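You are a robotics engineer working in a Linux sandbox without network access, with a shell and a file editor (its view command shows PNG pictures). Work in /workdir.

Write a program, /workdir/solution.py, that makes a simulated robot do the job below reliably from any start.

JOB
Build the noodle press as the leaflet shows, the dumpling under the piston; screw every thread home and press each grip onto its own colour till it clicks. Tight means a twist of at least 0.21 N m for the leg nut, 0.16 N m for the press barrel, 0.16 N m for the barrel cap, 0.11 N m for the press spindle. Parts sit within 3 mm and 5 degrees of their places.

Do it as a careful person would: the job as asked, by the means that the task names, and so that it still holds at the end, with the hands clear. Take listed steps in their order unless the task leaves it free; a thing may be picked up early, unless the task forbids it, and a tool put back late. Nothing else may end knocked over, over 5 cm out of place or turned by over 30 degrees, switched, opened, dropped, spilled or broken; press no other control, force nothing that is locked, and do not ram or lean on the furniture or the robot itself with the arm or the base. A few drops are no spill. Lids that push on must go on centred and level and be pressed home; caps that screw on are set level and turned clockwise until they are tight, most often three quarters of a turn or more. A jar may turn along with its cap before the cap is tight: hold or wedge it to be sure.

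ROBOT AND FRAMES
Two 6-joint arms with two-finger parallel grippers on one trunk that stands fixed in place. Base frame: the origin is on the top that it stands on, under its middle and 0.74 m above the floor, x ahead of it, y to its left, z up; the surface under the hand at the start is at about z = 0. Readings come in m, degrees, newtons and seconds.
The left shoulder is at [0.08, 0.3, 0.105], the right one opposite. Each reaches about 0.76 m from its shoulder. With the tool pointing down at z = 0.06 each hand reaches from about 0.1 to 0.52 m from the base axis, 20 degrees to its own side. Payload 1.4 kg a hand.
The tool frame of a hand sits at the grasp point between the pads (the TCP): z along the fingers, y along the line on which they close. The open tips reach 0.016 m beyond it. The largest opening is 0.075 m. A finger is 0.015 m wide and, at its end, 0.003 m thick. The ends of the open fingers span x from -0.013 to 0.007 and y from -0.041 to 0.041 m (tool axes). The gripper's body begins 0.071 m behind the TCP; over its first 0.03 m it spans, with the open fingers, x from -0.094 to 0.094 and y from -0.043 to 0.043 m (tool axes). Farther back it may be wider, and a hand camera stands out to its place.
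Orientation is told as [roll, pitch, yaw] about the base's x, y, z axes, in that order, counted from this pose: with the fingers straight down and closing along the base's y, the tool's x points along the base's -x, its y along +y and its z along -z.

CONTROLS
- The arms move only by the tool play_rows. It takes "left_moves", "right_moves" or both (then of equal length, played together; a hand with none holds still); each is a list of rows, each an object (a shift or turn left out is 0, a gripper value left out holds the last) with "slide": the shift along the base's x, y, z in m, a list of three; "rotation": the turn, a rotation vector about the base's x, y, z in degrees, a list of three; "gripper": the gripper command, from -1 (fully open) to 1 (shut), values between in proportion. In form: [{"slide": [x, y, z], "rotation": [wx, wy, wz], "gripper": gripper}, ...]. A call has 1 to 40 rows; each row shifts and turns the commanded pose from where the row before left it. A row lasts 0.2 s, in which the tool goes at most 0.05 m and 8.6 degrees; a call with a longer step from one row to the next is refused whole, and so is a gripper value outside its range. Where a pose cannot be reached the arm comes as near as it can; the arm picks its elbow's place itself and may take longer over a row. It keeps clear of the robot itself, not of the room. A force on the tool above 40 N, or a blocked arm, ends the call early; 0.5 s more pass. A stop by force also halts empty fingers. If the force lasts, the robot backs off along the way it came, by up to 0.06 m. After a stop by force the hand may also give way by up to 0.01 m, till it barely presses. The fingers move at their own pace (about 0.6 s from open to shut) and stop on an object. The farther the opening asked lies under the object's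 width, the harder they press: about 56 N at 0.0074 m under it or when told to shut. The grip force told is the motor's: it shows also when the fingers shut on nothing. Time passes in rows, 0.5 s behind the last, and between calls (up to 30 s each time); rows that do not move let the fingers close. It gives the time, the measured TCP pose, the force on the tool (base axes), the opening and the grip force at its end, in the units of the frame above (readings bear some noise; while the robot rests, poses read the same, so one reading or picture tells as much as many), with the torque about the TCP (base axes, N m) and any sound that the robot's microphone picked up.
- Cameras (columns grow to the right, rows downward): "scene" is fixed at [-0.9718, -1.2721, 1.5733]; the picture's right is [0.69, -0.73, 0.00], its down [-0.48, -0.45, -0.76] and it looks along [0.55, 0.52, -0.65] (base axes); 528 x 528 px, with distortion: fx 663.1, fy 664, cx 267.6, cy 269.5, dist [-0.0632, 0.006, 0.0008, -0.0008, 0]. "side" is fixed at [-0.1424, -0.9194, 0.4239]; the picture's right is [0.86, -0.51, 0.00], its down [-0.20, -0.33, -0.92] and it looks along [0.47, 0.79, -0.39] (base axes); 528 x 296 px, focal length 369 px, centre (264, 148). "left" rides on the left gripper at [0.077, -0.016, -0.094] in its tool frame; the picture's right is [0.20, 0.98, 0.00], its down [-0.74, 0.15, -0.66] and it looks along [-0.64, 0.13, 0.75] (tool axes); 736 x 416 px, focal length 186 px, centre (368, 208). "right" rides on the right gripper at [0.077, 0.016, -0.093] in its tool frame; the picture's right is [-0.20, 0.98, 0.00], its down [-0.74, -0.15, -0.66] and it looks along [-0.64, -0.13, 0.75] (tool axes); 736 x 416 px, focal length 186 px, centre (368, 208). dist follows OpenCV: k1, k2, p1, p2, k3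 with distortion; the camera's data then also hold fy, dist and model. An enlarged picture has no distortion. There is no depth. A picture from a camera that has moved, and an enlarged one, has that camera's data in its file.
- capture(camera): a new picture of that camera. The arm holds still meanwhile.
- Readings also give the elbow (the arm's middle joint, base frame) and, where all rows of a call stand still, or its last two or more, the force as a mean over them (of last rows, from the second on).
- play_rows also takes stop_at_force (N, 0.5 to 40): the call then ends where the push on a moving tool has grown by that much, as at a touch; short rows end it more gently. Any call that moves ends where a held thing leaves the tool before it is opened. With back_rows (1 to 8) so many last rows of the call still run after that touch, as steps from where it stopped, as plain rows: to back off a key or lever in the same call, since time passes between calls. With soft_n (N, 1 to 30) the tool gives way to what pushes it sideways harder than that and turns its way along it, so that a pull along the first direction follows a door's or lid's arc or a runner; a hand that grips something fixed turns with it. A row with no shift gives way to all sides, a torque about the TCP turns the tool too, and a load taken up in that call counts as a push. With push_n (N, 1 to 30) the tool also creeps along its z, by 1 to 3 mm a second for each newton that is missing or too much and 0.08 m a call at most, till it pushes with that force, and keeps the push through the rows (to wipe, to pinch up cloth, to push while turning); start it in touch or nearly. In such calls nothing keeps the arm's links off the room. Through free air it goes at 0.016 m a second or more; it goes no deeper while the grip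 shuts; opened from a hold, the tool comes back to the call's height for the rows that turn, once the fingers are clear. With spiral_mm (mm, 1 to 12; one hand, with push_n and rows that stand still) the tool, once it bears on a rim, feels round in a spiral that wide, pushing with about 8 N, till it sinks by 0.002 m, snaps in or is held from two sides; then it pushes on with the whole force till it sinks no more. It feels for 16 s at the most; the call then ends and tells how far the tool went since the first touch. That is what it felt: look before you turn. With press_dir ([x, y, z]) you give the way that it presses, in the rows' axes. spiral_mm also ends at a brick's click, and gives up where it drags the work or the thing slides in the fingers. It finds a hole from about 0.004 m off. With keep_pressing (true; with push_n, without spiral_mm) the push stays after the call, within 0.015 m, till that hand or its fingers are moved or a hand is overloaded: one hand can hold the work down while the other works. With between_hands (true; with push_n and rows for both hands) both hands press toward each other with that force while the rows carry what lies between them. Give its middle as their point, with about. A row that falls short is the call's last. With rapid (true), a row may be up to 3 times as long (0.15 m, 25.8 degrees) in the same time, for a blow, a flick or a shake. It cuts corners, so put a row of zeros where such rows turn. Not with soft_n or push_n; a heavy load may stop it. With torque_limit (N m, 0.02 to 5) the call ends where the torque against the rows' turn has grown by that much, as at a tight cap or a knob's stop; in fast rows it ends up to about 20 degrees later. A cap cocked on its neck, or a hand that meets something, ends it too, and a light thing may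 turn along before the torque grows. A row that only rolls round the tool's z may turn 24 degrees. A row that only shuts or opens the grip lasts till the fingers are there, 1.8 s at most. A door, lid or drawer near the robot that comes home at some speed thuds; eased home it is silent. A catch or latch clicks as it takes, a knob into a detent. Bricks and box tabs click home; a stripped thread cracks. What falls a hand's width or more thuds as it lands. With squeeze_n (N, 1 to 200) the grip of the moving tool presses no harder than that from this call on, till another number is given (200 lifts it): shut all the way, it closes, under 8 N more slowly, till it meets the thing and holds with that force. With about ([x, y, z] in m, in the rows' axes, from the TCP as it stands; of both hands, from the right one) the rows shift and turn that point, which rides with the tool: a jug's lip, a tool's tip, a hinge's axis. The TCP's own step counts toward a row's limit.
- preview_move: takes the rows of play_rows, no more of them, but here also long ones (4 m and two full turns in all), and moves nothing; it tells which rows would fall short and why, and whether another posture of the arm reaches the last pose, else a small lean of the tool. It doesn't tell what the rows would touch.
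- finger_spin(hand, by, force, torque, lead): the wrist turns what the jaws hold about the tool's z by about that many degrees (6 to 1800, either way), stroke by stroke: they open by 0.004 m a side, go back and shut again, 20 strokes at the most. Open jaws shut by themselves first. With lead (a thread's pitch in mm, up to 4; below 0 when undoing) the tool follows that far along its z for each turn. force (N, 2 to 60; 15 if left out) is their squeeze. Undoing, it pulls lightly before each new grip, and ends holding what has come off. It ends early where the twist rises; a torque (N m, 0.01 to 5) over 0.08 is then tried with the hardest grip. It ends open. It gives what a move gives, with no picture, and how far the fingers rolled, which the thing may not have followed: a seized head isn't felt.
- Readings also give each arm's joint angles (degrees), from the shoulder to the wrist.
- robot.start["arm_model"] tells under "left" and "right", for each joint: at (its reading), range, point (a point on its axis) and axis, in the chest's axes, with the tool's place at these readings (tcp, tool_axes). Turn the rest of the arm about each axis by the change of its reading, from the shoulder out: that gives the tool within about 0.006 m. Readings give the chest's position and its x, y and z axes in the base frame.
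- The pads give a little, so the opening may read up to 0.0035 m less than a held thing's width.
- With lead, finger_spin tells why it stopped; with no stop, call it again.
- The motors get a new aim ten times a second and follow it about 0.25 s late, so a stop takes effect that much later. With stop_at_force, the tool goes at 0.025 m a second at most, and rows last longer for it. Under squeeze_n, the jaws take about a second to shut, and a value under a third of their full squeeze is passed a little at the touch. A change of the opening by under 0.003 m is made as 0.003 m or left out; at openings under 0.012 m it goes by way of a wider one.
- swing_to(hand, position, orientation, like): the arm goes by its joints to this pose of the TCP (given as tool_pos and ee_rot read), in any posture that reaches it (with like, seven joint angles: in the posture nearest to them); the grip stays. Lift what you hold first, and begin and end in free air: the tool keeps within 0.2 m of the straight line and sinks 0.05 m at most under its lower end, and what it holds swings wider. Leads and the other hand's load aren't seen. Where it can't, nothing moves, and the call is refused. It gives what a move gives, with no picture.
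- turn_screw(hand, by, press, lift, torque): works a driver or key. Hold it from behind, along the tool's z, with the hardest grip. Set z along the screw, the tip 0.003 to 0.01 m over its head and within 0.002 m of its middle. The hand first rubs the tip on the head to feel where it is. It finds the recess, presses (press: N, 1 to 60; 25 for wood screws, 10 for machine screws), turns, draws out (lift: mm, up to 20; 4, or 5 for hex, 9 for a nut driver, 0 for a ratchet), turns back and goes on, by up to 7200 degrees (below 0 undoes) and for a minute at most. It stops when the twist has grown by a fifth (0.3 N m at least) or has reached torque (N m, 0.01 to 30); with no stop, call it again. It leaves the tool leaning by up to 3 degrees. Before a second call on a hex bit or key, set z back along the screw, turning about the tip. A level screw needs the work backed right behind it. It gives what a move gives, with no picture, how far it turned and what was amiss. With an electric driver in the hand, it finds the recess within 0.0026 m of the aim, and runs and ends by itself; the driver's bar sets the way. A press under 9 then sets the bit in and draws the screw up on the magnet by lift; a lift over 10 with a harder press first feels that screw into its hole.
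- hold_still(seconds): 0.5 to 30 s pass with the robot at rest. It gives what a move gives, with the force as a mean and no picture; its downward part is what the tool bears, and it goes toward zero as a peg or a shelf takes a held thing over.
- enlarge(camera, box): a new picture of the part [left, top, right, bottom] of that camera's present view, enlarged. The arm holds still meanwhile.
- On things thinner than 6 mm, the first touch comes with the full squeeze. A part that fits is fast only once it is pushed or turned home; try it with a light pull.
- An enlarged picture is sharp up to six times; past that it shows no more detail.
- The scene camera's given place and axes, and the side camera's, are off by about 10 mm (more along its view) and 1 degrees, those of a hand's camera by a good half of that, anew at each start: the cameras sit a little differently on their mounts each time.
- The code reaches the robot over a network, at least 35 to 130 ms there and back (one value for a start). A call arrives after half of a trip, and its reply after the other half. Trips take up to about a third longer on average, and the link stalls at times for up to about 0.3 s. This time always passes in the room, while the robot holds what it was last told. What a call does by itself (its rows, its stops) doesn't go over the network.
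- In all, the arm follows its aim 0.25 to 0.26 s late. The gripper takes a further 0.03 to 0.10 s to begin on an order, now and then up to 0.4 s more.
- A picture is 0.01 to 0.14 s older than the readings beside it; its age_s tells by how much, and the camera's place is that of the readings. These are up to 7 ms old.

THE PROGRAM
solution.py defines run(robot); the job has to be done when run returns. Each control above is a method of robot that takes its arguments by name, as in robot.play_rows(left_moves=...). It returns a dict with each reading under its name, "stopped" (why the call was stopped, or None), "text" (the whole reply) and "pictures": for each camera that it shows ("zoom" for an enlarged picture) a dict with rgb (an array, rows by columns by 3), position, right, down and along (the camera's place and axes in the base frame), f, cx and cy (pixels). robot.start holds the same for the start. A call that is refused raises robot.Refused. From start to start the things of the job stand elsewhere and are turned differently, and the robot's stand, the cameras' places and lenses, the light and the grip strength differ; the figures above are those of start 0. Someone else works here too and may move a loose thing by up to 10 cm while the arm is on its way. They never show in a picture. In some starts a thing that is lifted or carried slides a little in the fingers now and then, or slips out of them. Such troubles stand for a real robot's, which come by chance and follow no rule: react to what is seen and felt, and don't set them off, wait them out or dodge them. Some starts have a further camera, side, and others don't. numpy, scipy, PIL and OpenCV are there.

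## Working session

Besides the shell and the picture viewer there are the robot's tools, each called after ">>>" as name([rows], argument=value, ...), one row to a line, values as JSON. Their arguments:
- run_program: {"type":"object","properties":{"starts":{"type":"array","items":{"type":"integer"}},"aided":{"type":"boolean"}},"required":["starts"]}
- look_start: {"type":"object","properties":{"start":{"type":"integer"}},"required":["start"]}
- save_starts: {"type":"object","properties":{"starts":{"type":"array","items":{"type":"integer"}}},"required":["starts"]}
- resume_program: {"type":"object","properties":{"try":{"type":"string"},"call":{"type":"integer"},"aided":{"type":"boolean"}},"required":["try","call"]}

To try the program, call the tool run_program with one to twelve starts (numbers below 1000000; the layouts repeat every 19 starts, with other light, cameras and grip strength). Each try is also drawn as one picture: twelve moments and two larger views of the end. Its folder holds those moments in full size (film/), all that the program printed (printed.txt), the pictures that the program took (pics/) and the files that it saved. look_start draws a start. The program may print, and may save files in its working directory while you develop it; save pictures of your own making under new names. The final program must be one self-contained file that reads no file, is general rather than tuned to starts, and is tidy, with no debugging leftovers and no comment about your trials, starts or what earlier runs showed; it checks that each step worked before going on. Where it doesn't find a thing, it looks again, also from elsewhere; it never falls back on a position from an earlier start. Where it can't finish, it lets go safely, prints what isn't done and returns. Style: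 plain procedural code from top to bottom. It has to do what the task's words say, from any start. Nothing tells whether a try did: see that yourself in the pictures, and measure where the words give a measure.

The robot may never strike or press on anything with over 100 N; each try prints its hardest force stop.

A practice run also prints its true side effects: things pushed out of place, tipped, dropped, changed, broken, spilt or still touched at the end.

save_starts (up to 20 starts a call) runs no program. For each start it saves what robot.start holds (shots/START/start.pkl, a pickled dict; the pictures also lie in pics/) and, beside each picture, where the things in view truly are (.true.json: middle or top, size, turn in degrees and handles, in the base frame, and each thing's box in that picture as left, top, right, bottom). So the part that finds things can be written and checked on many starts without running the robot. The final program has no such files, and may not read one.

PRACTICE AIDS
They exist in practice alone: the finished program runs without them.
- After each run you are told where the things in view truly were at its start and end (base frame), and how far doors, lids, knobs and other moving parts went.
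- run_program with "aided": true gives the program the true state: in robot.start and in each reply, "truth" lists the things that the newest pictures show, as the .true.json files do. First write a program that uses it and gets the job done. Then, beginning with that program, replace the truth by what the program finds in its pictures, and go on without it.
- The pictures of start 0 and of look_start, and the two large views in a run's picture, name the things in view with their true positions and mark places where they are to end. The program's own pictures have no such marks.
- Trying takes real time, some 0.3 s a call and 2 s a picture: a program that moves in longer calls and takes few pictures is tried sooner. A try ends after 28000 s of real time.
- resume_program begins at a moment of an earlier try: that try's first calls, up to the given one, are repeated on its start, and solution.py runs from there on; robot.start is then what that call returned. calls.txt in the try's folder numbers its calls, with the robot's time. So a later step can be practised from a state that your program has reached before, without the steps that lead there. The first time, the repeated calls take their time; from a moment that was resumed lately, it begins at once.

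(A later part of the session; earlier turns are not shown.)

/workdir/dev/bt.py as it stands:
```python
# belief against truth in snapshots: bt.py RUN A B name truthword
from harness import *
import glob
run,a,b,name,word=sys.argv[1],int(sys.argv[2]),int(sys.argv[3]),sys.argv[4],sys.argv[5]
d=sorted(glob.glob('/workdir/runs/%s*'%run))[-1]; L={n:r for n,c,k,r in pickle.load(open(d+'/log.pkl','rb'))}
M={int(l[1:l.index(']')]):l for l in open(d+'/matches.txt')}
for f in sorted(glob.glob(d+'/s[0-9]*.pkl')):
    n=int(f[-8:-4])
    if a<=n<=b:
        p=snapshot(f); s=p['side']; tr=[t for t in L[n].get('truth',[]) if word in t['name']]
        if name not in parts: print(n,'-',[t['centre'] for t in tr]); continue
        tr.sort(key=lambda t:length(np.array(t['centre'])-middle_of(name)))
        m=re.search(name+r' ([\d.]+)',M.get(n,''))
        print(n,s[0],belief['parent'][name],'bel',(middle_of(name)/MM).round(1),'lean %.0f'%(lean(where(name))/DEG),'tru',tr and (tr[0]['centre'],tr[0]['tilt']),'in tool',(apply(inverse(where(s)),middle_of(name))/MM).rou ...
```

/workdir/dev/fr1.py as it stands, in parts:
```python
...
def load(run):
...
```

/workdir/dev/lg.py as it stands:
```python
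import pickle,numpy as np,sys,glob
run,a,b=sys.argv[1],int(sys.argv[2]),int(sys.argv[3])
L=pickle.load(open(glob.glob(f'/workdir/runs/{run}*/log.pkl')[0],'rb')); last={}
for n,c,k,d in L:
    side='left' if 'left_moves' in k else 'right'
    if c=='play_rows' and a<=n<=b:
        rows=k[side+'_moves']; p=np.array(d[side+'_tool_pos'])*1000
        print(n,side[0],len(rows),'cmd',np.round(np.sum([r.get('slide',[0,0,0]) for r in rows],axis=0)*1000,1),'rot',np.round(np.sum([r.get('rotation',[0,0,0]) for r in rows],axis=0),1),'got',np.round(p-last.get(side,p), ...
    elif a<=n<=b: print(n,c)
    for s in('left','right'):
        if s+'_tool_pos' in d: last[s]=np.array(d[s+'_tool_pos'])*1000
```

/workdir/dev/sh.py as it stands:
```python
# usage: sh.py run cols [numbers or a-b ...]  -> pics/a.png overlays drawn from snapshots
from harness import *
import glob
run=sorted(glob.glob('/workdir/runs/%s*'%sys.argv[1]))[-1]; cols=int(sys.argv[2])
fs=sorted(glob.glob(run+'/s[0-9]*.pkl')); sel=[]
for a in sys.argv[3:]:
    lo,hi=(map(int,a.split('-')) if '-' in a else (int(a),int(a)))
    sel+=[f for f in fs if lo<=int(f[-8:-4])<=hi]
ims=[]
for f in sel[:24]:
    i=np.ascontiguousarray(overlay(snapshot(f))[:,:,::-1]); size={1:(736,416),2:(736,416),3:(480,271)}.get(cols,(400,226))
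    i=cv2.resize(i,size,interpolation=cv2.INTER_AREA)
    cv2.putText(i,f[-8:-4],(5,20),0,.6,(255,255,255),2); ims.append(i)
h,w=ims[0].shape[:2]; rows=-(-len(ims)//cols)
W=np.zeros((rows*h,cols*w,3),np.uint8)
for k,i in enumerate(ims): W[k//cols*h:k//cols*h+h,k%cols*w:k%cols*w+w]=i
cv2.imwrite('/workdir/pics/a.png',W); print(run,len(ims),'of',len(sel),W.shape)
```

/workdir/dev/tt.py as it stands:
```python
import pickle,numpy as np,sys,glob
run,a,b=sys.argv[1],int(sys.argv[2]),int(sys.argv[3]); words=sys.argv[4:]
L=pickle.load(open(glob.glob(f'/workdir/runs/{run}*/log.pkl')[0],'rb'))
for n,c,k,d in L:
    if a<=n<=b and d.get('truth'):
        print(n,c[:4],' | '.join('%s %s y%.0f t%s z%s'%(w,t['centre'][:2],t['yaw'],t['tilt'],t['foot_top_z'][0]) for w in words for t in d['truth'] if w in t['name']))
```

```bash
cd /workdir/dev; python lg.py 076 1431 1439 1 | cut -c1-200; python lg.py 076 1456 1464 1 | cut -c1-200;  python lg.py 076 1499 1503 1 | cut -c1-200; python lg.py 076 1531 1535 1 | cut -c1-200; python - <<'E'
import pickle,glob
L=pickle.load(open(glob.glob('/workdir/runs/076*')[0]+'/log.pkl','rb'))
for n,c,k,r in L:
    if n in (1435,1436,1459,1460,1501,1533,1609): print(n,k,r['right_finger_gap'],r['right_finger_force'],r['text'][:330].replace('\n',' | '))
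E
python bt.py 076 1424 1540 dumpling dumpling | cut -c1-170; grep -i "dough\|broken" /workdir/runs/076*/printed.txt | head
```

```text
1431 r 4 cmd [ 18.   12.9 -18.3] rot [-0.2 -1.   0.9] got [ 14.3  11.3 -17. ] F [-5.3, -3.2, -1.2] gap 0.0556  {} [37 51  0 58 29 90  2]
1432 enlarge
1433 r 3 cmd [ 2.5  3.1 -8.2] rot [ 0.2  0.9 -1. ] got [ 5.3  4.9 -5.9] F [-1.7, -1.1, 0.4] gap 0.0556  {} [37 54  0 56 29 90  2]
1434 r 2 cmd [ 1.3 -0.3 -0.5] rot [-0.2 -0.6  0.3] got [-1.4 -0.6 -2. ] F [1.6, 1.1, 1.5] gap 0.0556  {} [38 53  0 56 29 90  2]
1435 r 1 cmd [0 0 0] rot [0 0 0] got [1.1 0.7 0.7] F [0.2, -0.1, 0.8] gap 0.0354 stopped in row 1 (right hand): the held thing left the tool; the commanded pose is now the measured one {'squeeze_n': 2
1436 enlarge
1437 r 4 cmd [-1.2 -1.1 26.2] rot [-0.2  0.2  0.1] got [-0.6 -0.7 22.8] F [-1.4, -0.9, -2.7] gap 0.0354  {} [37 53  0 51 34 90  2]
1438 enlarge
1439 r 16 cmd [-150.4 -310.9  167.2] rot [  3.    0.3 -39.4] got [-148.4 -308.7  171.8] F [1.9, 1.2, 0.2] gap 0.0473  {} [ 14 -12   0 101  48 101  13]
1456 r 4 cmd [ 23.9  -6.4 -16.1] rot [-0.1 -1.3 -0.1] got [ 17.9  -5.  -19.3] F [-2.9, 0.7, 0.0] gap 0.0556  {} [-18  13   0 119   7  89   0]
1457 enlarge
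1458 r 3 cmd [ 6.  -0.6 -5.5] rot [ 0.1 -0.2  0.3] got [ 6.  -1.5 -4.8] F [-1.6, 1.3, 0.7] gap 0.0556  {} [-18  15   0 118   5  89   0]
1459 r 1 cmd [0 0 0] rot [0 0 0] got [ 0.9 -1.7 -0.1] F [-0.9, 0.2, -0.2] gap 0.0377 stopped in row 1 (right hand): the held thing left the tool; the commanded pose is now the measured one {'squeeze_n
1460 enlarge
1461 r 4 cmd [-1.1  0.4 25.8] rot [ 0.1  0.3 -0.1] got [ 0.2  0.4 25.3] F [0.2, 0.0, -2.5] gap 0.0369  {} [-18  13   0 115  11  89   0]
1462 enlarge
1463 enlarge
1464 enlarge
1499 r 2 cmd [-1.2 -0.1 -0.1] rot [ 0.1  0.4 -0.2] got [0.  0.2 0.1] F [4.2, -3.1, 5.4] gap 0.0556  {} [-27  51   0  61  72  61  37]
1500 r 2 cmd [-2.8  0.8 -0. ] rot [0.3 0.8 0. ] got [-0.5  0.2  0. ] F [4.0, -3.4, 3.1] gap 0.0556  {} [-27  51   0  62  71  61  37]
1501 r 1 cmd [0 0 0] rot [0 0 0] got [-1.1 -0.8 -0.4] F [-0.8, 0.9, -0.7] gap 0.0374 stopped in row 1 (right hand): the held thing left the tool; the commanded pose is now the measured one {'squeeze_n
1502 r 1 cmd [0 0 0] rot [0 0 0] got [0.1 0.  0.1] F [-0.7, -0.9, 0.4] gap 0.0497  {'squeeze_n': 200} [-27  51   0  61  72  61  37]
1503 r 4 cmd [-10.7 -16.7  36.2] rot [0.2 0.1 0.4] got [-10.2 -15.9  33.5] F [-0.2, 0.5, -2.2] gap 0.0497  {} [-30  51   0  54  81  61  34]
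1531 enlarge
1532 r 4 cmd [  0.2   0.8 -11. ] rot [ 0.2 -0.   1.3] got [  1.5   1.2 -11.8] F [-1.4, 0.7, 1.5] gap 0.0556  {} [-20  46   0  64  69  83  47]
1533 r 1 cmd [0 0 0] rot [0 0 0] got [-0.9 -0.1 -1.2] F [0.4, -1.2, 1.4] gap 0.0356 stopped in row 1 (right hand): the held thing left the tool; the commanded pose is now the measured one {'squeeze_n'
1534 enlarge
1535 r 4 cmd [-1.6  0.7 27. ] rot [ 0.1  0.3 -0.1] got [-0.7  0.6 24.5] F [-2.1, 1.8, -1.5] gap 0.0356  {} [-20  45   0  60  74  82  47]
1435 {'right_moves': [{'gripper': 0.026666666666666505}], 'squeeze_n': 200} 0.0354 4.6 t: 1380.2 | left_tool_pos: [0.1779, 0.4969, 0.2407] | left_ee_rot: [-2.1, -23.3, 60.5] | left_wrist_force: [0.4, 0.5, 0.2] | left_mean force: [-0.11, -0.16, -0.3] | left_ft_torque: [0.01, -0.03, -0.02] | left_finger_gap: 0.0733 | left_finger_force: 0.0 | left_joint angles: [-60.6, -14.9, 0.0, 90.6, 80.9, 87.8, -0.1] | left_elbow: [0.0371, 0.258, 
1427 r None bel [552.   96.2  19. ] lean 0 tru ([0.545, 0.082, 0.018], 0) in tool [ 1.8  0.3 50.9] sd [0.9 0.7 0.5] 0.61
1428 r None bel [551.6  96.1  19. ] lean 0 tru ([0.545, 0.082, 0.018], 0) in tool [ 2.2  0.7 50.7] sd [0.7 0.6 0.4] 0.66
1432 r None bel [551.3  96.3  18.9] lean 0 tru ([0.545, 0.082, 0.018], 0) in tool [10.4  0.5 28.2] sd [0.7 0.6 0.4] 0.73
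1436 r right bel [551.   97.1  19.4] lean 0 tru ([0.546, 0.083, 0.019], 0) in tool [ 9.6  0.4 18. ] sd [0.8 0.6 0.4] 0.71
1438 r right bel [550.5  97.1  42.3] lean 0 tru ([0.545, 0.082, 0.041], 0) in tool [ 9.3  0.4 18.1] sd [0.7 0.6 0.4] 0.91
1444 r barrel bel [ 390.7 -246.2  115.4] lean 0 tru ([0.474, -0.437, 0.018], 0) in tool [ 11.7 -45.   96.6] sd [2.  2.  1.2] 0.39
1446 - [[0.474, -0.437, 0.018]]
1449 r None bel [ 503. -426.   17.] lean 0 tru ([0.474, -0.437, 0.018], 0) in tool [ -7.5  76.9 186.3] sd [1.1 0.5 1.7] 0.87
1452 r None bel [ 501.9 -425.7   18.6] lean 0 tru ([0.474, -0.437, 0.018], 0) in tool [ 5.6 -0.7 51.9] sd [0.7 0.4 0.7] 0.58
1453 r None bel [ 502.1 -425.4   18.5] lean 0 tru ([0.474, -0.437, 0.018], 0) in tool [ 5.7 -0.3 52.1] sd [0.6 0.3 0.5] 0.61
1457 r None bel [ 502.2 -425.4   18.5] lean 0 tru ([0.474, -0.437, 0.018], 0) in tool [ 8.6  0.1 26.3] sd [0.6 0.3 0.4] 0.73
1460 r right bel [ 502.3 -425.4   18.5] lean 0 tru ([0.475, -0.438, 0.018], 0) in tool [10.7  0.4 17.7] sd [0.7 0.5 0.4] 0.66
1462 r right bel [ 502.1 -425.3   43.2] lean 0 tru ([0.476, -0.407, 0.019], 87) in tool [10.6  0.4 17.8] sd [0.8 0.6 0.5] 0.09
1463 r right bel [ 502.1 -425.3   43.2] lean 0 tru ([0.479, -0.405, 0.019], 87) in tool [10.6  0.4 17.8] sd [15.5  4.4  8. ] 0.29
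1464 r right bel [ 502.1 -425.3   43.3] lean 0 tru ([0.482, -0.405, 0.019], 87) in tool [10.6  0.4 17.8] sd [21.9  6.2 11.4] 0.40
1466 r None bel [ 502.2 -425.4   18.5] lean 0 tru ([0.482, -0.404, 0.019], 87) in tool [-32.1  64.  177.4] sd [2.2 2.2 1.1] 0.07
1468 - [[0.482, -0.404, 0.019]]
1473 r None bel [ 510.3 -392.2   18.7] lean 87 tru ([0.482, -0.404, 0.019], 87) in tool [-29.9  36.2 188.6] sd [0.6 1.6 0.4] 0.95
1492 r None bel [ 510.3 -392.2   18.8] lean 87 tru ([0.482, -0.404, 0.019], 87) in tool [-0.   2.8 51.5] sd [0.5 1.2 0.4] 0.96
1493 r None bel [ 510.3 -392.2   19. ] lean 87 tru ([0.482, -0.404, 0.019], 87) in tool [-0.   2.8 51.2] sd [0.4 1.  0.3] 0.89
1496 r None bel [ 510.6 -392.1   18.6] lean 87 tru ([0.482, -0.404, 0.019], 87) in tool [ 1.4 -0.5 20.1] sd [0.3 0.8 0.4] 0.71
1526 r None bel [ 510.5 -392.4   19.6] lean 88 tru ([0.483, -0.404, 0.019], 87) in tool [-0.7 -0.8 46.8] sd [0.6 1.4 0.7] 0.81
1527 r None bel [ 510.6 -391.9   20.2] lean 88 tru ([0.483, -0.404, 0.019], 87) in tool [-0.2 -0.3 46.3] sd [0.4 1.1 0.6] 0.66
1531 r None bel [ 510.6 -392.1   18.8] lean 88 tru ([0.483, -0.404, 0.019], 87) in tool [ 0.2 -0.4 21.5] sd [0.3 0.9 0.6] 0.60
1534 r right bel [ 510.1 -391.7   18.4] lean 88 tru ([0.482, -0.404, 0.019], 88) in tool [ 0.1 -0.1  8.6] sd [0.4 0.8 0.6] 0.73
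1536 r right bel [ 509.2 -391.1   42.7] lean 88 tru ([0.481, -0.403, 0.043], 88) in tool [ 0.4 -0.1  8.7] sd [0.4 0.7 0.5] 0.60Traceback (most recent call last):
  File "<stdin>", line 4, in <module>
KeyError: 'right_finger_gap'
```

```bash
cd /workdir/dev; python - <<'E'
import pickle,glob,os
for d in sorted(glob.glob('/workdir/runs/0[4-7]*')):
    if not os.path.exists(d+'/log.pkl'): continue
    try: L=pickle.load(open(d+'/log.pkl','rb'))
    except Exception: continue
    for i,e in enumerate(L):
        n,c,k,r=e
        for s in ('left','right'):
            m=k.get(s+'_moves') if c=='play_rows' else None
            if m and len(m)==1 and abs(m[0].get('gripper',9)-.0267)<.03:
                nxt=[(x[3][s+'_finger_gap'],x[3][s+'_finger_force']) for x in L[i:i+8] if s+'_finger_gap' in x[3]]
                print(d[14:],n,'%.3f'%m[0]['gripper'],str(r['stopped'])[:0],bool(r['stopped']),'t%.1f'%(r['t']-[x for x in L[:i] if 't' in x[3]][-1][3]['t']),[(round(a*1e3,1),b) for a,b in nxt])
E
ls /workdir/runs/076_start9 | grep -v pkl; tail -20 /workdir/runs/076_start9/printed.txt | cut -c1-300; grep -n '"dumpling": shape' -A3 ../src/p2*.py
```

```text
040_start0 503 0.019  False t1.0 [(36.9, 0.1), (36.9, 0.1), (44.9, 0.1), (41.0, 0.0), (41.0, 0.0)]
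049_start1 345 0.013  False t1.0 [(37.0, 0.0), (37.0, 0.1), (41.0, 0.1), (41.0, 0.0), (41.0, 0.0), (41.0, 0.0)]
049_start1 437 0.011  False t1.0 [(37.1, 0.0), (37.1, 0.0), (41.0, 0.1), (41.0, 0.1), (41.0, 0.0), (41.0, 0.0)]
049_start1 468 0.011  False t2.3 [(37.1, 0.1), (49.1, 0.1), (49.1, 0.1), (45.1, 0.2), (41.0, 0.0), (41.0, 0.0)]
054_start1 720 0.027  True t1.3 [(35.0, 4.7), (35.2, 5.1), (35.2, 6.1), (35.2, 5.5), (35.2, 5.9)]
060_start1 495 0.027  False t1.0 [(37.0, 3.0), (37.0, 3.0), (37.0, 3.2), (37.0, 2.8), (37.0, 3.6)]
065_start2 556 0.013  False t1.1 [(37.0, 0.1), (37.0, 0.1), (37.0, 0.0), (67.8, 0.1), (67.8, 0.1)]
065_start2 709 0.027  True t1.8 [(36.2, 4.1), (36.2, 4.4), (36.2, 4.5), (36.2, 4.2)]
066_start3 337 0.019  False t1.0 [(36.8, 0.1), (36.8, 0.1), (44.8, 0.0), (40.8, 0.0), (40.8, 0.1), (40.8, 0.1)]
066_start3 438 0.019  False t1.0 [(36.8, 0.2), (36.8, 0.2), (36.8, 0.0), (40.8, 0.0), (40.8, 0.1), (40.8, 0.1)]
066_start3 507 0.008  False t0.8 [(37.2, 0.0), (37.2, 0.0), (72.4, 0.0), (68.4, 0.1), (68.4, 0.1), (68.4, 0.0)]
066_start3 617 0.027  False t1.0 [(37.2, 2.7), (37.2, 2.8), (37.2, 2.3), (37.2, 3.0), (37.2, 2.7)]
067_start4 405 -0.003  False t1.4 [(37.6, 0.0), (37.6, 0.0), (41.6, 0.0), (41.6, 0.1), (41.6, 0.1), (41.6, 0.1)]
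068_start5 337 0.019  False t1.1 [(36.8, 0.0), (36.8, 0.0), (40.8, 0.1), (40.8, 0.1), (40.8, 0.1), (40.8, 0.1)]
069_start5 348 0.019  False t1.1 [(36.8, 0.1), (36.8, 0.1), (40.8, 0.1), (40.8, 0.1), (40.8, 0.0), (40.8, 0.0)]
069_start5 426 0.013  False t1.0 [(37.0, 1.0), (37.0, 0.0), (40.9, 0.0), (40.9, 0.0), (40.9, 0.0), (40.9, 0.0)]
069_start5 727 0.027  False t1.1 [(36.7, 3.2), (36.8, 2.9), (36.8, 3.2), (36.8, 3.5), (36.8, 3.8)]
076_start9 828 0.013  False t0.9 [(36.9, 0.0), (36.9, 0.2), (40.8, 0.1), (40.8, 0.0), (40.8, 0.2), (40.8, 0.1)]
076_start9 1120 0.043  False t0.8 [(35.9, 0.1), (35.9, 0.0), (68.1, 0.1), (68.1, 0.0), (68.1, 0.1)]
076_start9 1435 0.027  True t1.0 [(35.4, 4.6), (35.4, 4.9), (47.3, 0.1), (0.0, 39.2), (12.0, 0.0), (12.0, 0.1)]
076_start9 1459 0.027  True t1.5 [(37.7, 1.4), (36.9, 0.2), (36.9, 0.1)]
076_start9 1501 0.027  True t1.4 [(37.4, 0.0), (49.7, 0.1), (49.7, 0.1), (59.5, 0.1)]
076_start9 1533 0.027  True t1.5 [(35.6, 5.8), (35.6, 5.5), (35.6, 5.5), (35.6, 5.3), (35.6, 4.5)]
076_start9 1609 0.027  True t1.0 [(34.3, 6.2), (35.6, 4.8), (35.6, 5.0), (35.6, 4.3)]
calls.txt
film
film.png
matches.txt
pics
printed.txt
solution.py
trace.txt
dumpling: what was taken for it is something else
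dumpling: what was taken for it is something else
[1688 t1631] FAILED dumpling []
piston: it does not sit in its place
piston: it is no longer where it was
piston: it was not found
piston: what was taken for it is something else
piston: what was taken for it is something else
piston: what was taken for it is something else
piston: what was taken for it is something else
[2009 t2027] FAILED piston []
cap: the way to it is blocked
cap: the way to it is blocked
cap: the way to it is blocked
cap: what was taken for it is something else
cap: what was taken for it is something else
cap: what was taken for it is something else
cap: what was taken for it is something else
[2201 t2158] FAILED cap []
Not done: dish, nut 1, dumpling, piston, cap, spindle, red grip, green grip
114:    "dumpling": shape("pale", 0, turned(
115-        [(0, 0), (15.8, 0), (20.2, 6), (21, 18), (20.2, 30), (15.8, 36), (0, 36)], (1, 2, 3, 4, 5), (1, 2, 3, 4))),
116-    "piston": shape(
117-        "pale", 0, turned([(0, 0), (24, 0), (24, 10), (8, 10), (8, 29), (7, 30), (0, 30)], (1, 2, 5), (1, 3))),
```

```bash
cd /workdir/dev; python - <<'E'
import pickle,glob,os
for d in sorted(glob.glob('/workdir/runs/0[4-7]*')):
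    if not os.path.exists(d+'/log.pkl'): continue
    try: L=pickle.load(open(d+'/log.pkl','rb'))
    except Exception: continue
    for i,e in enumerate(L):
        n,c,k,r=e
        for s in ('left','right'):
            m=k.get(s+'_moves') if c=='play_rows' else None
            if m and (k.get('squeeze_n',99)<8.5 or (len(m)==1 and -.05<m[0].get('gripper',9)<.25 and r[s+'_finger_force']>1.2)):
                nxt=[(x[3][s+'_finger_gap'],x[3][s+'_finger_force']) for x in L[i:i+12] if s+'_finger_gap' in x[3]]
                print(d[14:],n,m[0].get('gripper'),k.get('squeeze_n'),bool(r['stopped']),'t%.1f'%(r['t']-([x for x in L[:i] if 't' in x[3]] or [e])[-1][3]['t']),[(round(a*1e3,1),b) for a,b in nxt])
E
python tt.py 076 1430 1700 "dough dumpling" 2>/dev/null | head -5; python - <<'E'
import pickle,glob
L=pickle.load(open(glob.glob('/workdir/runs/076*')[0]+'/log.pkl','rb'))
seen=set()
for n,c,k,r in L:
    for t in r.get('truth',[]):
        if 'dump' in t['name'] or 'dough' in t['name']:
            key=str({a:b for a,b in t.items() if a not in('centre','yaw','tilt','foot_top_z','box','boxes')})
            if key not in seen and len(seen)<14: seen.add(key); print(n,key[:200])
    if r.get('heard') and 1400<n<1700: print(n,r['heard'])
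E
```

```text
044_start0 754 1.0 3.5 False t1.6 [(38.1, 6.6), (37.2, 3.2), (37.2, 3.1), (37.2, 3.2), (37.2, 3.7), (37.2, 3.5), (37.2, 2.8), (37.2, 3.4), (37.2, 3.3)]
046_start0 741 1.0 3.5 False t2.1 [(37.1, 4.3), (36.9, 3.9), (36.9, 3.8), (36.9, 4.0), (36.7, 4.0), (37.6, 0.5), (30.9, 2.7), (31.1, 4.1), (31.3, 3.8)]
046_start0 810 1.0 3.5 False t1.8 [(37.2, 4.3), (37.1, 3.4), (37.1, 3.6), (37.1, 3.3), (37.1, 3.3), (37.1, 3.2), (37.1, 3.2), (37.1, 3.2), (37.1, 3.4)]
049_start1 717 1.0 4.5 False t1.8 [(36.6, 4.6), (36.4, 3.9), (36.4, 3.5), (36.5, 4.3), (36.4, 3.9), (36.4, 3.8), (36.4, 3.6), (36.4, 4.7), (36.4, 3.9)]
050_start1 102 1.0 4.5 False t1.8 [(37.9, 2.3), (34.8, 5.3), (34.8, 6.4), (34.8, 6.2), (34.8, 6.0), (34.8, 6.3), (34.8, 5.9), (74.8, 0.0), (74.8, 0.1)]
050_start1 150 1.0 4.5 False t2.0 [(35.5, 6.7), (35.3, 5.5), (35.3, 5.1), (35.3, 5.3), (35.3, 5.5), (35.3, 5.6), (35.3, 6.2)]
050_start1 177 1.0 4.5 False t2.0 [(35.2, 8.1), (34.8, 6.8), (34.8, 6.7), (34.8, 6.4), (34.8, 6.5), (34.8, 6.4), (34.8, 5.9), (46.8, 0.1), (46.8, 0.1)]
050_start1 215 1.0 4.5 False t1.8 [(36.8, 4.2), (36.6, 3.7), (36.7, 4.0), (36.7, 3.6), (36.6, 3.6)]
050_start1 246 1.0 4.5 False t1.8 [(36.6, 3.7), (36.5, 3.7), (36.5, 3.4), (36.5, 3.9), (36.5, 4.1), (36.5, 3.7), (48.5, 0.0), (48.5, 0.2), (48.5, 0.0)]
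050_start1 270 1.0 4.5 False t2.0 [(36.0, 6.3), (35.8, 4.9), (35.8, 4.5), (35.8, 5.3), (35.8, 4.1), (35.8, 4.5), (74.8, 0.0), (74.8, 0.2), (74.8, 0.0)]
050_start1 297 1.0 4.5 False t5.6 [(43.8, 5.5), (55.8, 0.0), (55.8, 0.1), (55.8, 0.0), (55.8, 0.2), (55.8, 0.1), (55.8, 0.0), (55.8, 0.0), (55.8, 0.1)]
050_start1 310 1.0 4.5 False t1.8 [(37.0, 5.4), (36.6, 3.6), (36.6, 3.3), (36.6, 4.1), (36.6, 3.9), (36.6, 3.7), (36.6, 3.7), (74.6, 0.0), (74.6, 0.2)]
050_start1 334 1.0 4.5 False t1.8 [(36.7, 4.9), (36.5, 3.7), (36.5, 4.2), (36.5, 4.5), (36.5, 4.0), (36.5, 4.0), (48.5, 0.1), (48.5, 0.1), (48.5, 0.0)]
050_start1 360 1.0 4.5 False t1.8 [(37.3, 12.4), (35.9, 4.3), (35.9, 4.3), (35.9, 4.5), (35.9, 4.7), (35.9, 4.9), (35.9, 4.7)]
050_start1 392 1.0 4.5 False t5.6 [(45.8, 4.3), (57.8, 0.1), (57.8, 0.1)]
051_start1 100 -0.01333333333333342 200 False t1.0 [(38.3, 1.9), (38.4, 2.8), (38.3, 2.4), (38.3, 1.1), (38.3, 2.3), (38.3, 2.4), (55.3, 0.1), (55.3, 0.1), (55.3, 0.2)]
052_start1 105 -0.01333333333333342 200 False t1.0 [(38.3, 2.4), (38.4, 2.2), (38.4, 1.9), (38.4, 2.3), (38.4, 1.6), (38.4, 2.0), (38.4, 2.0), (55.4, 0.1), (55.4, 0.1)]
052_start1 125 -0.01333333333333342 200 True t1.6 [(36.8, 2.9), (36.8, 3.5), (36.8, 3.3), (36.8, 2.9), (36.8, 3.5), (36.8, 4.0), (54.8, 0.1), (54.8, 0.0), (54.8, 0.1)]
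052_start1 150 -0.01333333333333342 200 True t1.3 [(38.2, 3.0), (38.2, 2.7), (38.2, 2.2), (38.2, 2.8), (38.2, 2.0), (38.2, 2.1), (55.2, 0.1), (55.2, 0.1), (55.2, 0.1)]
052_start1 172 -0.01333333333333342 200 True t1.7 [(38.8, 1.7), (38.2, 2.1), (38.2, 2.2), (38.2, 2.7), (38.2, 2.5), (55.1, 0.2), (55.1, 0.0), (55.1, 0.0), (55.1, 0.1)]
052_start1 194 -0.01333333333333342 200 False t1.0 [(38.4, 2.6), (38.4, 2.0), (38.4, 2.2), (38.4, 1.7), (38.4, 2.4), (38.4, 2.2), (55.4, 0.1), (55.4, 0.1), (55.4, 0.1)]
052_start1 216 -0.01333333333333342 200 True t1.6 [(37.1, 3.2), (37.1, 3.6), (37.1, 3.8), (37.1, 3.3), (37.1, 2.9), (37.1, 4.1), (55.1, 0.0), (55.1, 0.0), (55.1, 0.1)]
052_start1 238 -0.01333333333333342 200 False t1.1 [(38.5, 1.8), (38.5, 2.1), (38.5, 2.2), (38.5, 1.8), (38.5, 2.0), (38.5, 1.7), (55.4, 0.1), (55.4, 0.0), (55.4, 0.0)]
052_start1 259 -0.01333333333333342 200 True t1.1 [(36.8, 3.6), (36.8, 3.3), (36.8, 3.5), (36.8, 3.1), (36.8, 3.2), (36.8, 3.5), (54.8, 0.0), (54.8, 0.1), (54.8, 0.0)]
052_start1 279 -0.01333333333333342 200 False t1.0 [(38.2, 2.5), (38.2, 2.4), (38.2, 2.3), (38.2, 1.8), (38.2, 2.0), (38.2, 2.0), (55.2, 0.0), (55.2, 0.1), (55.2, 0.0)]
052_start1 301 -0.01333333333333342 200 True t1.2 [(36.5, 3.8), (36.5, 3.6), (36.5, 4.4), (36.5, 4.0), (36.5, 3.9), (36.5, 3.9), (54.5, 0.1), (54.5, 0.1), (54.5, 0.1)]
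052_start1 326 -0.01333333333333342 200 True t1.1 [(37.4, 3.1), (37.4, 3.2), (37.4, 2.1), (37.4, 2.8), (37.4, 3.3), (37.4, 2.9), (54.5, 0.2), (54.5, 0.0), (54.5, 0.1)]
052_start1 351 -0.01333333333333342 200 True t1.1 [(37.2, 2.5), (37.2, 3.1), (37.2, 3.3), (37.2, 3.2), (37.2, 3.0), (37.2, 3.2), (55.2, 0.1), (55.2, 0.0), (55.2, 0.0)]
052_start1 397 -0.01333333333333342 200 False t1.1 [(38.4, 1.8), (38.4, 2.2), (38.4, 2.2), (38.4, 1.6), (38.4, 2.1), (38.4, 1.6), (55.4, 0.1), (55.4, 0.1), (55.4, 0.1)]
053_start1 105 -0.01333333333333342 200 False t1.0 [(38.3, 1.5), (38.3, 2.2), (38.3, 1.8), (38.3, 1.4), (38.3, 2.0), (38.3, 1.7), (55.3, 0.1), (55.3, 0.2), (55.3, 0.0)]
053_start1 132 -0.01333333333333342 200 True t1.1 [(35.4, 4.3), (38.2, 0.1), (38.2, 0.1), (38.2, 0.1), (38.2, 0.0), (38.2, 0.0), (55.1, 0.0)]
053_start1 483 -0.01333333333333342 200 False t1.0 [(38.3, 1.8), (38.3, 1.9), (38.3, 2.0), (38.3, 1.9), (38.3, 2.2), (38.3, 1.6), (55.3, 0.0), (55.3, 0.1), (55.3, 0.1)]
053_start1 506 -0.01333333333333342 200 True t1.1 [(36.6, 2.9), (36.6, 2.6), (36.6, 3.8), (36.6, 3.2), (36.6, 3.3), (36.6, 3.9), (54.6, 0.1), (54.6, 0.1), (54.6, 0.0)]
054_start1 720 0.026666666666666505 200 True t1.3 [(35.0, 4.7), (35.2, 5.1), (35.2, 6.1), (35.2, 5.5), (35.2, 5.9), (35.2, 5.5), (35.2, 5.4), (35.2, 4.8), (35.2, 5.5)]
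060_start1 495 0.026666666666666505 200 False t1.0 [(37.0, 3.0), (37.0, 3.0), (37.0, 3.2), (37.0, 2.8), (37.0, 3.6), (37.0, 2.7), (37.0, 3.4), (37.0, 3.1), (37.0, 3.0)]
065_start2 709 0.026666666666666505 200 True t1.8 [(36.2, 4.1), (36.2, 4.4), (36.2, 4.5), (36.2, 4.2), (36.2, 4.0), (36.2, 4.1), (36.2, 3.5), (36.2, 3.5)]
066_start3 617 0.026666666666666505 200 False t1.0 [(37.2, 2.7), (37.2, 2.8), (37.2, 2.3), (37.2, 3.0), (37.2, 2.7), (37.2, 3.1), (37.2, 2.8), (37.2, 2.8), (37.2, 3.1)]
069_start5 727 0.026666666666666505 200 False t1.1 [(36.7, 3.2), (36.8, 2.9), (36.8, 3.2), (36.8, 3.5), (36.8, 3.8), (36.8, 3.4), (36.8, 3.3), (36.8, 3.6), (36.8, 3.3)]
076_start9 1435 0.026666666666666505 200 True t1.0 [(35.4, 4.6), (35.4, 4.9), (47.3, 0.1), (0.0, 39.2), (12.0, 0.0), (12.0, 0.1), (12.0, 0.1), (12.0, 0.0)]
076_start9 1459 0.026666666666666505 200 True t1.5 [(37.7, 1.4), (36.9, 0.2), (36.9, 0.1), (36.9, 0.0)]
076_start9 1533 0.026666666666666505 200 True t1.5 [(35.6, 5.8), (35.6, 5.5), (35.6, 5.5), (35.6, 5.3), (35.6, 4.5), (35.6, 5.1), (35.6, 5.3), (35.6, 4.8)]
076_start9 1609 0.026666666666666505 200 True t1.0 [(34.3, 6.2), (35.6, 4.8), (35.6, 5.0), (35.6, 4.3), (35.6, 4.7), (35.6, 4.1), (46.8, 0.0)]
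1430 play 
1431 play 
1432 enla 
1433 play 
1434 play 
1 {'name': 'rice dumpling', 'size': [0.042, 0.042, 0.036]}
```

```bash
cd /workdir/dev; python bt.py 076 1605 1690 dumpling dumpling | cut -c1-170; python sh.py 076 4 1608-1662
```

```text
1606 r None bel [145.4 -83.2  20.8] lean 89 tru ([0.132, -0.081, 0.019], 87) in tool [ 0.   0.1 20.7] sd [0.3 0.5 0.3] 0.86
1610 r right bel [144.9 -82.2  20.9] lean 88 tru ([0.131, -0.08, 0.019], 87) in tool [ 0.5  0.1 11.3] sd [0.4 0.7 0.4] 0.93
1613 r right bel [144.8 -82.3  45.4] lean 88 tru ([0.131, -0.08, 0.043], 87) in tool [ 0.5  0.1 11.6] sd [0.3 0.7 0.3] 0.89
1617 r right bel [ 141.  -100.8   38.2] lean 180 tru ([0.126, -0.098, 0.038], 179) in tool [ 0.5  0.2 11.7] sd [0.3 0.7 0.3] 0.78
1622 r None bel [144.2 -97.7  18.2] lean 180 tru ([0.131, -0.097, 0.018], 180) in tool [ 0.6 -6.4 50.1] sd [0.5 1.5 0.4] 0.87
1630 r None bel [144.7 -98.2  18.2] lean 180 tru ([0.131, -0.097, 0.018], 180) in tool [ 2.   2.3 56.5] sd [0.5 0.6 0.4] 0.77
1631 r None bel [144.7 -98.2  18.2] lean 180 tru ([0.131, -0.097, 0.018], 180) in tool [ 2.   2.3 56.5] sd [0.5 0.6 0.4] 0.38
1634 r None bel [145.4 -83.2  20.8] lean 89 tru ([0.131, -0.097, 0.018], 180) in tool [  5.7 -85.3 132.8] sd [2.2 2.1 1.3] 0.30
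1637 - [[0.131, -0.097, 0.018]]
1643 - [[0.131, -0.097, 0.018]]
1648 l None bel [  98.3 -280.1   38.6] lean 92 tru ([0.131, -0.097, 0.018], 180) in tool [ -6.6 102.3 236.1] sd [2.1 2.4 0.8] 0.25
1653 r None bel [145.4 -83.2  20.8] lean 89 tru ([0.131, -0.097, 0.018], 180) in tool [ -5.5 -32.6 151.7] sd [2.2 2.1 1.3] 0.22
1656 - [[0.131, -0.097, 0.018]]
1660 r None bel [149.7 -94.1   3. ] lean 4 tru ([0.131, -0.097, 0.018], 180) in tool [ 26.7 -59.7 149.4] sd [0.9 0.6 2. ] 0.51
1663 r None bel [145.4 -83.2  20.8] lean 89 tru ([0.131, -0.097, 0.018], 180) in tool [  8.8 -27.8 150.2] sd [2.2 2.1 1.3] 0.27
1666 - [[0.131, -0.097, 0.018]]
1672 - [[0.131, -0.097, 0.018]]
1677 - [[0.131, -0.097, 0.018]]
1681 - [[0.131, -0.097, 0.018]]
1684 - [[0.131, -0.097, 0.018]]
1688 r None bel [143.4 -99.3  16.8] lean 4 tru ([0.131, -0.097, 0.018], 180) in tool [-11.2 -71.7 146.8] sd [0.6 0.5 1.2] 0.45
/workdir/runs/076_start9 13 of 13 (904, 1600, 3)
```

View /workdir/pics/a.png

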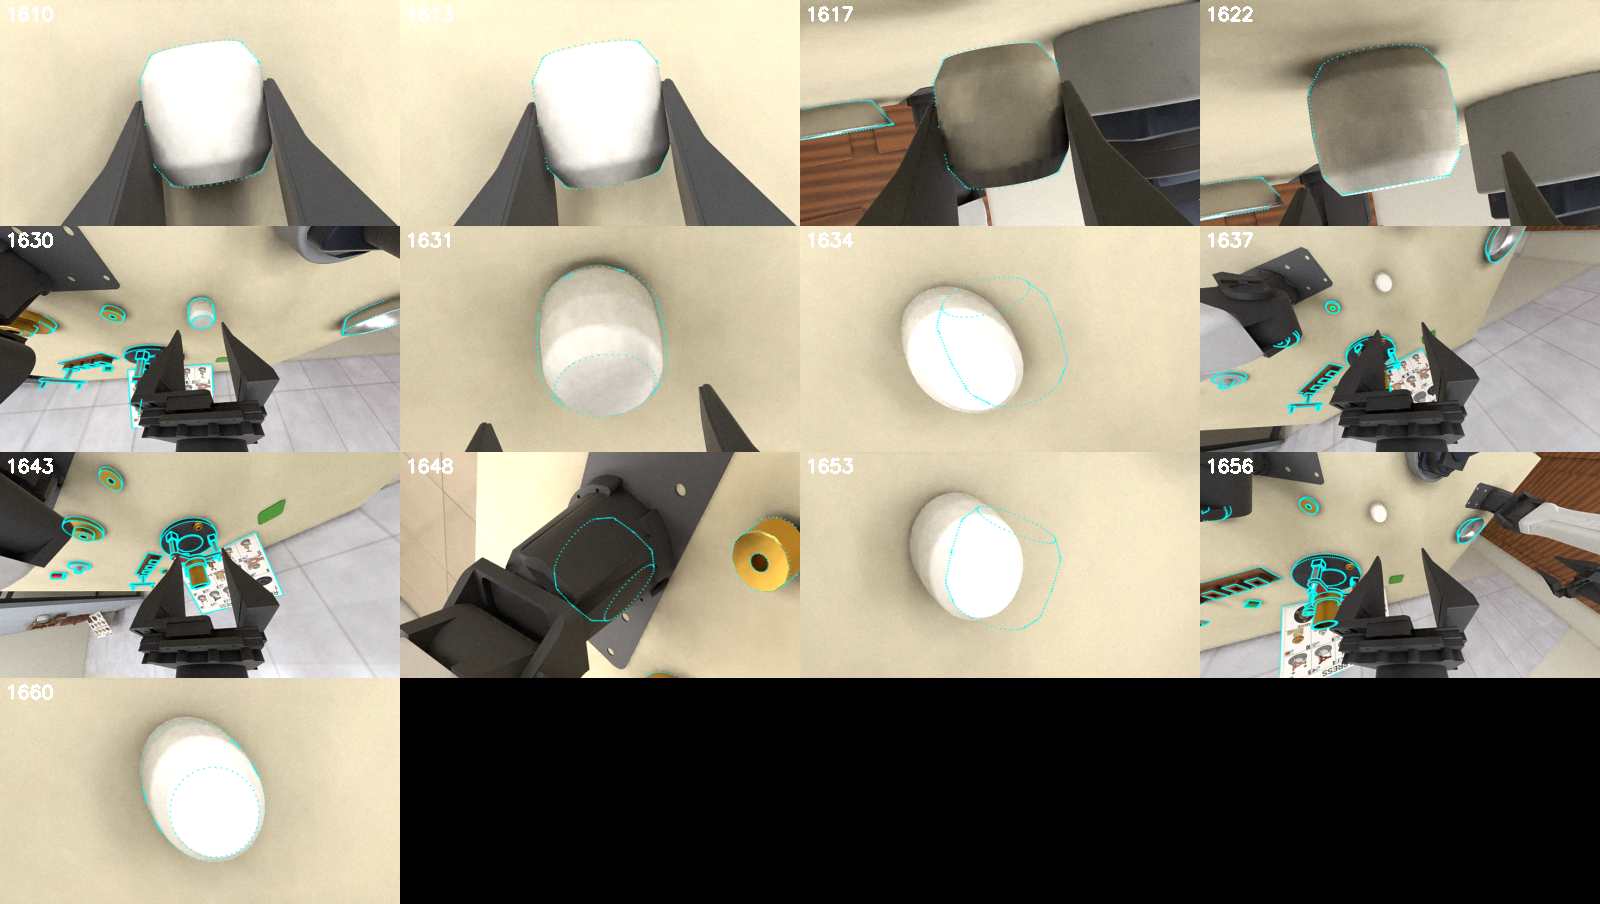

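```bash
cd /workdir; sed -n 1,260p src/p6_finding.py
```

```text
# ---------------------------------------------------------------- looking and finding

LOOSE_PARTS = ("rack", "plate", "dish", "barrel", "cap", "die", "piston", "dumpling",
               "nut 1", "nut 2", "nut 3", "red grip", "green grip")
TIPS = {  # by how many degrees a part is tipped as it usually rests on the table, and as it may after a fall
    "dish": (0, 180), "leg": (90, 0), "plate": (0, 180), "nut": (0, 90, 180), "die": (0, 90, 180), "barrel": (0, 98, 180),
    "dumpling": (0, 90), "piston": (0, 90, 129), "cap": (0, 90, 138, 180), "spindle": (90, -90),
    "red grip": (90, 0, 180), "green grip": (90, 0, 180)}
FIRST_LOOKS = ((38, 0.24, 0.21, 14, 0), (0, 0.24, 0.21, 14, 0), (60, 0.19, 0.17, 6, 15), (20, 0.33, 0.2, 16, 50))
WIDE = {"f": 186, "centre": np.array([367.5, 207.5]), "size": np.array([736, 416])}
BOTH_WAYS = np.vstack([np.eye(3), -np.eye(3)])
LEAFLET_PLACES = np.stack(np.meshgrid(np.arange(0.42, 0.66, 0.008), np.arange(-0.5, 0.5, 0.008), 0), axis=-1).reshape(-1, 3)


def photograph(side):
    shot = order("capture", camera=side)["pictures"][side]
    if "table" not in arms[side]:
        arms[side]["table"] = table_colour(side, shot)
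    return prepare(side, shot)


def close_up(side, points, margin=1.25):
    """An enlarged picture that holds these world points; None where they are out of view."""
    seen = apply(inverse(where(side + " camera")), points)
    pixels = np.clip(pixels_of(WIDE, seen[seen[:, 2] > 0.02]), -40, WIDE["size"] + 40)
    if not inside(WIDE, pixels).any():
        return None
    low, high = pixels.min(axis=0), pixels.max(axis=0)
    half = WIDE["size"] / 2 * np.clip(margin * ((high - low) / WIDE["size"]).max(), 1 / 6, 0.9)
    centre = np.clip((low + high) / 2, half, WIDE["size"] - half)
    box = [int(value) for value in np.r_[centre - half, centre + half]]
    return prepare(side, order("enlarge", camera=side, box=box)["pictures"]["zoom"])


def corners_of(name):
    return apply(where(name), parts[name]["corners"])


def ground_under(side, f, centre, pixels, height=0.0):
    """Where the rays through these pixels meet a level plane; far away for those that don't."""
    camera = where(side + " camera")
    rays = np.concatenate([(pixels - centre) / f, np.ones(pixels.shape[:-1] + (1,))], axis=-1) @ camera[:3, :3].T
    return camera[:3, 3] + rays * (camera[2, 3] - height) / np.maximum(-rays[..., 2:], 0.05)


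def in_work_area(points):
    return (points[..., 0] > -0.1) & (points[..., 0] < 0.68) & (np.abs(points[..., 1]) < 0.8)


def coarse_pixels(rgb):
    rows, columns = np.mgrid[2:rgb.shape[0]:4, 2:rgb.shape[1]:4]
    return np.dstack([columns, rows])


def table_colour(side, shot):
    pixels = coarse_pixels(shot["rgb"]).reshape(-1, 2)
    ground = ground_under(side, shot["f"], np.array([shot["cx"], shot["cy"]]), pixels)
    colours = hues(shot["rgb"])[pixels[:, 1], pixels[:, 0]]
    colours = colours[(ground[:, 0] > 0.1) & (ground[:, 0] < 0.45) & (np.abs(ground[:, 1]) < 0.45)]
    return np.median(colours[colours[:, 2] > np.percentile(colours[:, 2], 90) - 0.6], axis=0)


def open_view(picture, skip=()):
    """The pixels that show neither the robot nor a known part."""
    side, pixels = picture["side"], coarse_pixels(picture["rgb"])
    ground = ground_under(side, picture["f"], picture["centre"], pixels.reshape(-1, 2), -0.002)
    eye = where(side + " camera")[:3, 3]
    covered = hidden_by_robot(side, eye, ground) | hidden_by_parts(eye, ground, skip)
    covered = cv2.resize(covered.reshape(pixels.shape[:2]).astype(np.uint8), picture["size"], interpolation=cv2.INTER_NEAREST)
    return cv2.dilate(covered, np.ones((5, 5))) == 0


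def silhouette(model, frame, picture):
    mask = np.zeros(picture["size"][::-1], np.uint8)
    seen = inverse(where(picture["side"] + " camera")) @ frame
    for hull in model["hulls"]:
        pixels = np.clip(pixels_of(picture, apply(seen, hull)), -4000, 4000)
        cv2.fillConvexPoly(mask, cv2.convexHull((pixels * 4).astype(np.int32)), 1, shift=2)
    return mask


def on_table(name, turned_so):
    """The pose in which a part that is turned so touches the table, with its middle over the origin."""
    model = SHAPES[kind_of(name)]
    frame = turned_so @ pose(-model["middle"])
    return raised(-apply(frame, model["corners"])[:, 2].min()) @ frame


def resting_poses(name, fallen):
    """The ways in which a part can lie on the table, each with the angle by which it is tipped."""
    repeats, poses = SHAPES[kind_of(name)]["repeats"], []
    for tip in TIPS.get(kind_of(name), (0,))[:None if fallen else 1]:
        period = 360 if tip % 180 else 360 / repeats if repeats else 1
        poses += [(tip, spin(2, yaw * DEG) @ on_table(name, spin(0, tip * DEG))) for yaw in np.arange(0, period, 15)]
    return poses


def match_blob(name, picture, blob, view, fallen):
    """For each way that the part can rest: how well its outline can cover a blob of pixels, and at which pose."""
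    model, side = SHAPES[kind_of(name)], picture["side"]
    moments = cv2.moments(blob, True)
    middle = np.array([moments["m10"], moments["m01"]]) / moments["m00"]
    best = {}
    for tip, frame in resting_poses(name, fallen):
        height = apply(frame, model["middle"])[2]
        ground = ground_under(side, picture["f"], picture["centre"], middle, height)
        frame, overlap = pose(ground - height * UP) @ frame, 0.0
        for _ in range(3):
            drawn = silhouette(model, frame, picture) & view
            own = cv2.moments(drawn, True)
            if not 0.4 < own["m00"] / moments["m00"] < 3:
                break
            shared = cv2.countNonZero(drawn & blob)
            overlap = shared / (own["m00"] + moments["m00"] - shared)
            if overlap > best.get(tip, [0])[0]:
                best[tip] = overlap, frame, tip
            own_middle = np.array([own["m10"], own["m01"]]) / own["m00"]
            frame = pose(ground - ground_under(side, picture["f"], picture["centre"], own_middle, height)) @ frame
    return list(best.values())


def blobs_of(picture, colour, view):
    mask = picture["masks"]["warm" if colour == "red" else colour].astype(np.uint8) & view
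    mask = cv2.morphologyEx(cv2.morphologyEx(mask, cv2.MORPH_CLOSE, np.ones((3, 3))), cv2.MORPH_OPEN, np.ones((3, 3)))
    for contour in cv2.findContours(mask, cv2.RETR_EXTERNAL, cv2.CHAIN_APPROX_SIMPLE)[0]:
        ground = ground_under(picture["side"], picture["f"], picture["centre"], contour[:, 0].mean(axis=0), 0.015)
        near = length(ground - where(picture["side"] + " camera")[:3, 3]) < 0.6
        if cv2.contourArea(contour) > 25 and near and in_work_area(ground) and ("leaflet" in parts or ground[0] < 0.44):
            blob = cv2.drawContours(np.zeros_like(mask), [contour], 0, 1, -1) & view
            if picture["masks"][colour][blob > 0].mean() > 0.4:
                yield blob


def shows_colour(model, frame, picture):
    """Whether a fair share of what the part would cover at this pose has its colour."""
    masks = picture["masks"] | {"pale": ~(picture["masks"]["warm"] | picture["masks"]["green"])}
    covered = masks[model["colour"]][silhouette(model, frame, picture) > 0]
    return covered.sum() > 0.2 * len(covered)


def try_part(name, frame, picture, unevenness=0):
    """Fits a part that is not yet known, starting at a guessed pose, and leaves the belief as it was."""
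    before = belief["cover"].copy()
    add_part(name, frame, FIXED)
    sideways = 3 + 40 * parts[name]["radius"] + deviations_of(name, picture["side"] + " camera")[:3].max() / MM
    uneven = np.maximum(unevenness, (1.5, 5) if name == "dumpling" else (0.05, 0.05))
    loosen(name, spread(sideways, *uneven, 7))
    result = best_fit(name, picture, 2)
    fitted, eye = frame @ nudge(result["change"]) if result else frame, where(picture["side"] + " camera")[:3, 3]
    hidden = name != "base" and hidden_by_parts(eye, apply(fitted, [parts[name]["middle"]]), [name])[0]
    if hidden or not shows_colour(parts[name], fitted, picture):
        result = None
    result = result and result | {"name": name, "frame": frame, "loosened": belief["cover"]}
    del parts[name]
    belief["cover"] = before
    return result


def adopt(results):
    """Takes in the best of the tried parts if it matches well enough."""
    best = max(filter(None, results), key=lambda result: result["match"], default=None)
    if not best or best["match"] < 0.55 or best["extent"] < 250:
        return False
    add_part(best["name"], best["frame"], FIXED)
    belief["cover"] = best["loosened"]
    absorb(*best["update"])
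    return True


def spot_parts(picture, wanted, fallen=False):
    """Looks for these parts by colour and outline, and takes in those that a close-up bears out."""
    side = picture["side"]
    for colour in ("dark", "brown", "red", "brass", "green", "pale"):
        missing = [name for name in wanted if name not in parts and SHAPES[kind_of(name)]["colour"] == colour]
        view = open_view(picture).astype(np.uint8) if missing else None
        for blob in blobs_of(picture, colour, view) if missing else ():
            names = {kind_of(name): name for name in missing[::-1] if name not in parts}.values()
            guesses = [(name, *rest) for name in names for rest in match_blob(name, picture, blob, view, fallen) if rest[0] > 0.45]
            if not guesses:
                continue
            name, _, frame, _ = max(guesses, key=lambda guess: guess[1])
            zoomed = close_up(side, apply(frame, SHAPES[kind_of(name)]["corners"]), 1.5) or picture
            results = []
            for name, _, frame, tip in guesses:
                middle = pose(apply(frame, SHAPES[kind_of(name)]["middle"]))
                for yaw in (0, np.pi) if tip % 180 or name == "rack" else (0,):
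                    results.append(try_part(name, middle @ spin(2, yaw) @ inverse(middle) @ frame, zoomed, 6 * fallen))
            adopt(results)


def vote_for_leaflet(picture):
    """The leaflet stands where a sheet of its size is full of lines and has bare surroundings."""
    across, up = np.meshgrid(np.linspace(-0.235, 0.235, 17), np.linspace(-0.07, 1.07, 11))
    on_sheet = ((np.abs(across) < 0.21) & (up > 0) & (up < 1)).ravel()
    sheet = np.dstack([np.where(up > 0, 0.157, 0.3) * up, across, 0.266 * np.maximum(up, 0)]).reshape(-1, 3)
    seen = apply(inverse(where(picture["side"] + " camera")), LEAFLET_PLACES[:, None] + sheet)
    pixels = pixels_of(picture, seen)
    spots = spots_of(picture, pixels)
    busy = picture["distances"].min(axis=0)[spots] < 0.011 * picture["f"] / seen[..., 2]
    shown = inside(picture, pixels) & open_view(picture)[spots]
    rig["votes"] = rig.get("votes", 0) + (shown * np.where(on_sheet, busy - 0.5, 0.4 - 1.2 * busy)).sum(axis=1)


def place_leaflet():
    if "leaflet" not in parts and np.max(rig.get("votes", 0)) > 100:
        add_part("leaflet", pose(LEAFLET_PLACES[np.argmax(rig["votes"])]), spread(6, 1, 0.5, 1))


def fill_rack(picture):
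    """Finds the legs and the spindle in the rack, whichever way round the rack and the spindle's bar stand."""
    if "rack" not in parts or "spindle" in parts or rig.get("rack filled"):
        return
    zoomed = close_up(picture["side"], np.vstack([corners_of("rack"), corners_of("rack") + 0.08 * UP]), 1.1) or picture
    rack = belief["value"]["rack"]
    guesses = [(way, way @ pose([0, RACK_SLOTS[3] * MM, 6 * MM]) @ bar)
               for way in rack @ spin(2, np.array([0, np.pi])) for bar in spin(2, np.array([0, np.pi]))]
    scores = [pin_colours(zoomed, spindle) for _, spindle in guesses]
    if max(scores) > 1.0:
        way, spindle = guesses[np.argmax(scores)]
        believe("rack", way, spread(2, 0.05, 0.05, 1))
        add_part("spindle", inverse(way) @ spindle, spread(1, 0.2, 1, 2), "rack")
        for number, y in enumerate(RACK_SLOTS[:3], 1):
            add_part(f"leg {number}", pose([0, y * MM, 6 * MM]), spread(1, 0.2, 0.3, 2), "rack")
        rig["rack filled"] = True
        track_all(zoomed, ["rack"])


def pin_colours(picture, spindle):
    """From 0 to 2: how much red and green shows where a spindle at this pose has its red and its green pin."""
    total = 0.0
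    for colour, x in PIN_X.items():
        seen = apply(inverse(where(picture["side"] + " camera")) @ spindle, np.array([(x, 0, z) for z in range(62, 78)]) * MM)
        pixels = pixels_of(picture, seen)
        off = cv2.distanceTransform((~picture["masks"][colour]).astype(np.uint8), cv2.DIST_L2, 3)[spots_of(picture, pixels)]
        total += np.mean(inside(picture, pixels) & (off < 4 * MM * picture["f"] / seen[:, 2]))
    return total


def note_mat(picture):
    """Keeps the green places on the table in mind, so as to set nothing down on the mat."""
    pixels = coarse_pixels(picture["rgb"])[picture["masks"]["green"][2::4, 2::4] & open_view(picture)[2::4, 2::4]]
    ground = ground_under(picture["side"], picture["f"], picture["centre"], pixels)
    near = length(ground - where(picture["side"] + " camera")[:3, 3]) < 0.55
    rig["mat"] = np.unique(np.vstack([rig["mat"], ground[near].round(2)]), axis=0)


def look_round(side, wanted, fallen=False):
    """One wide picture: corrects the belief and looks for what is missing."""
    picture = photograph(side)
    for name, match in track_all(picture).items():
        if match is not None and belief["parent"][name] is None and name not in ("base", "rack", "leaflet"):
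            rig["misses"][name] = rig["misses"].get(name, 0) + 1 if match < 0.3 else 0
            if rig["misses"][name] > 1:
                rig["misses"][name] = 0
                lose(name)
    if "leaflet" not in parts:
        vote_for_leaflet(picture)
        place_leaflet()
```

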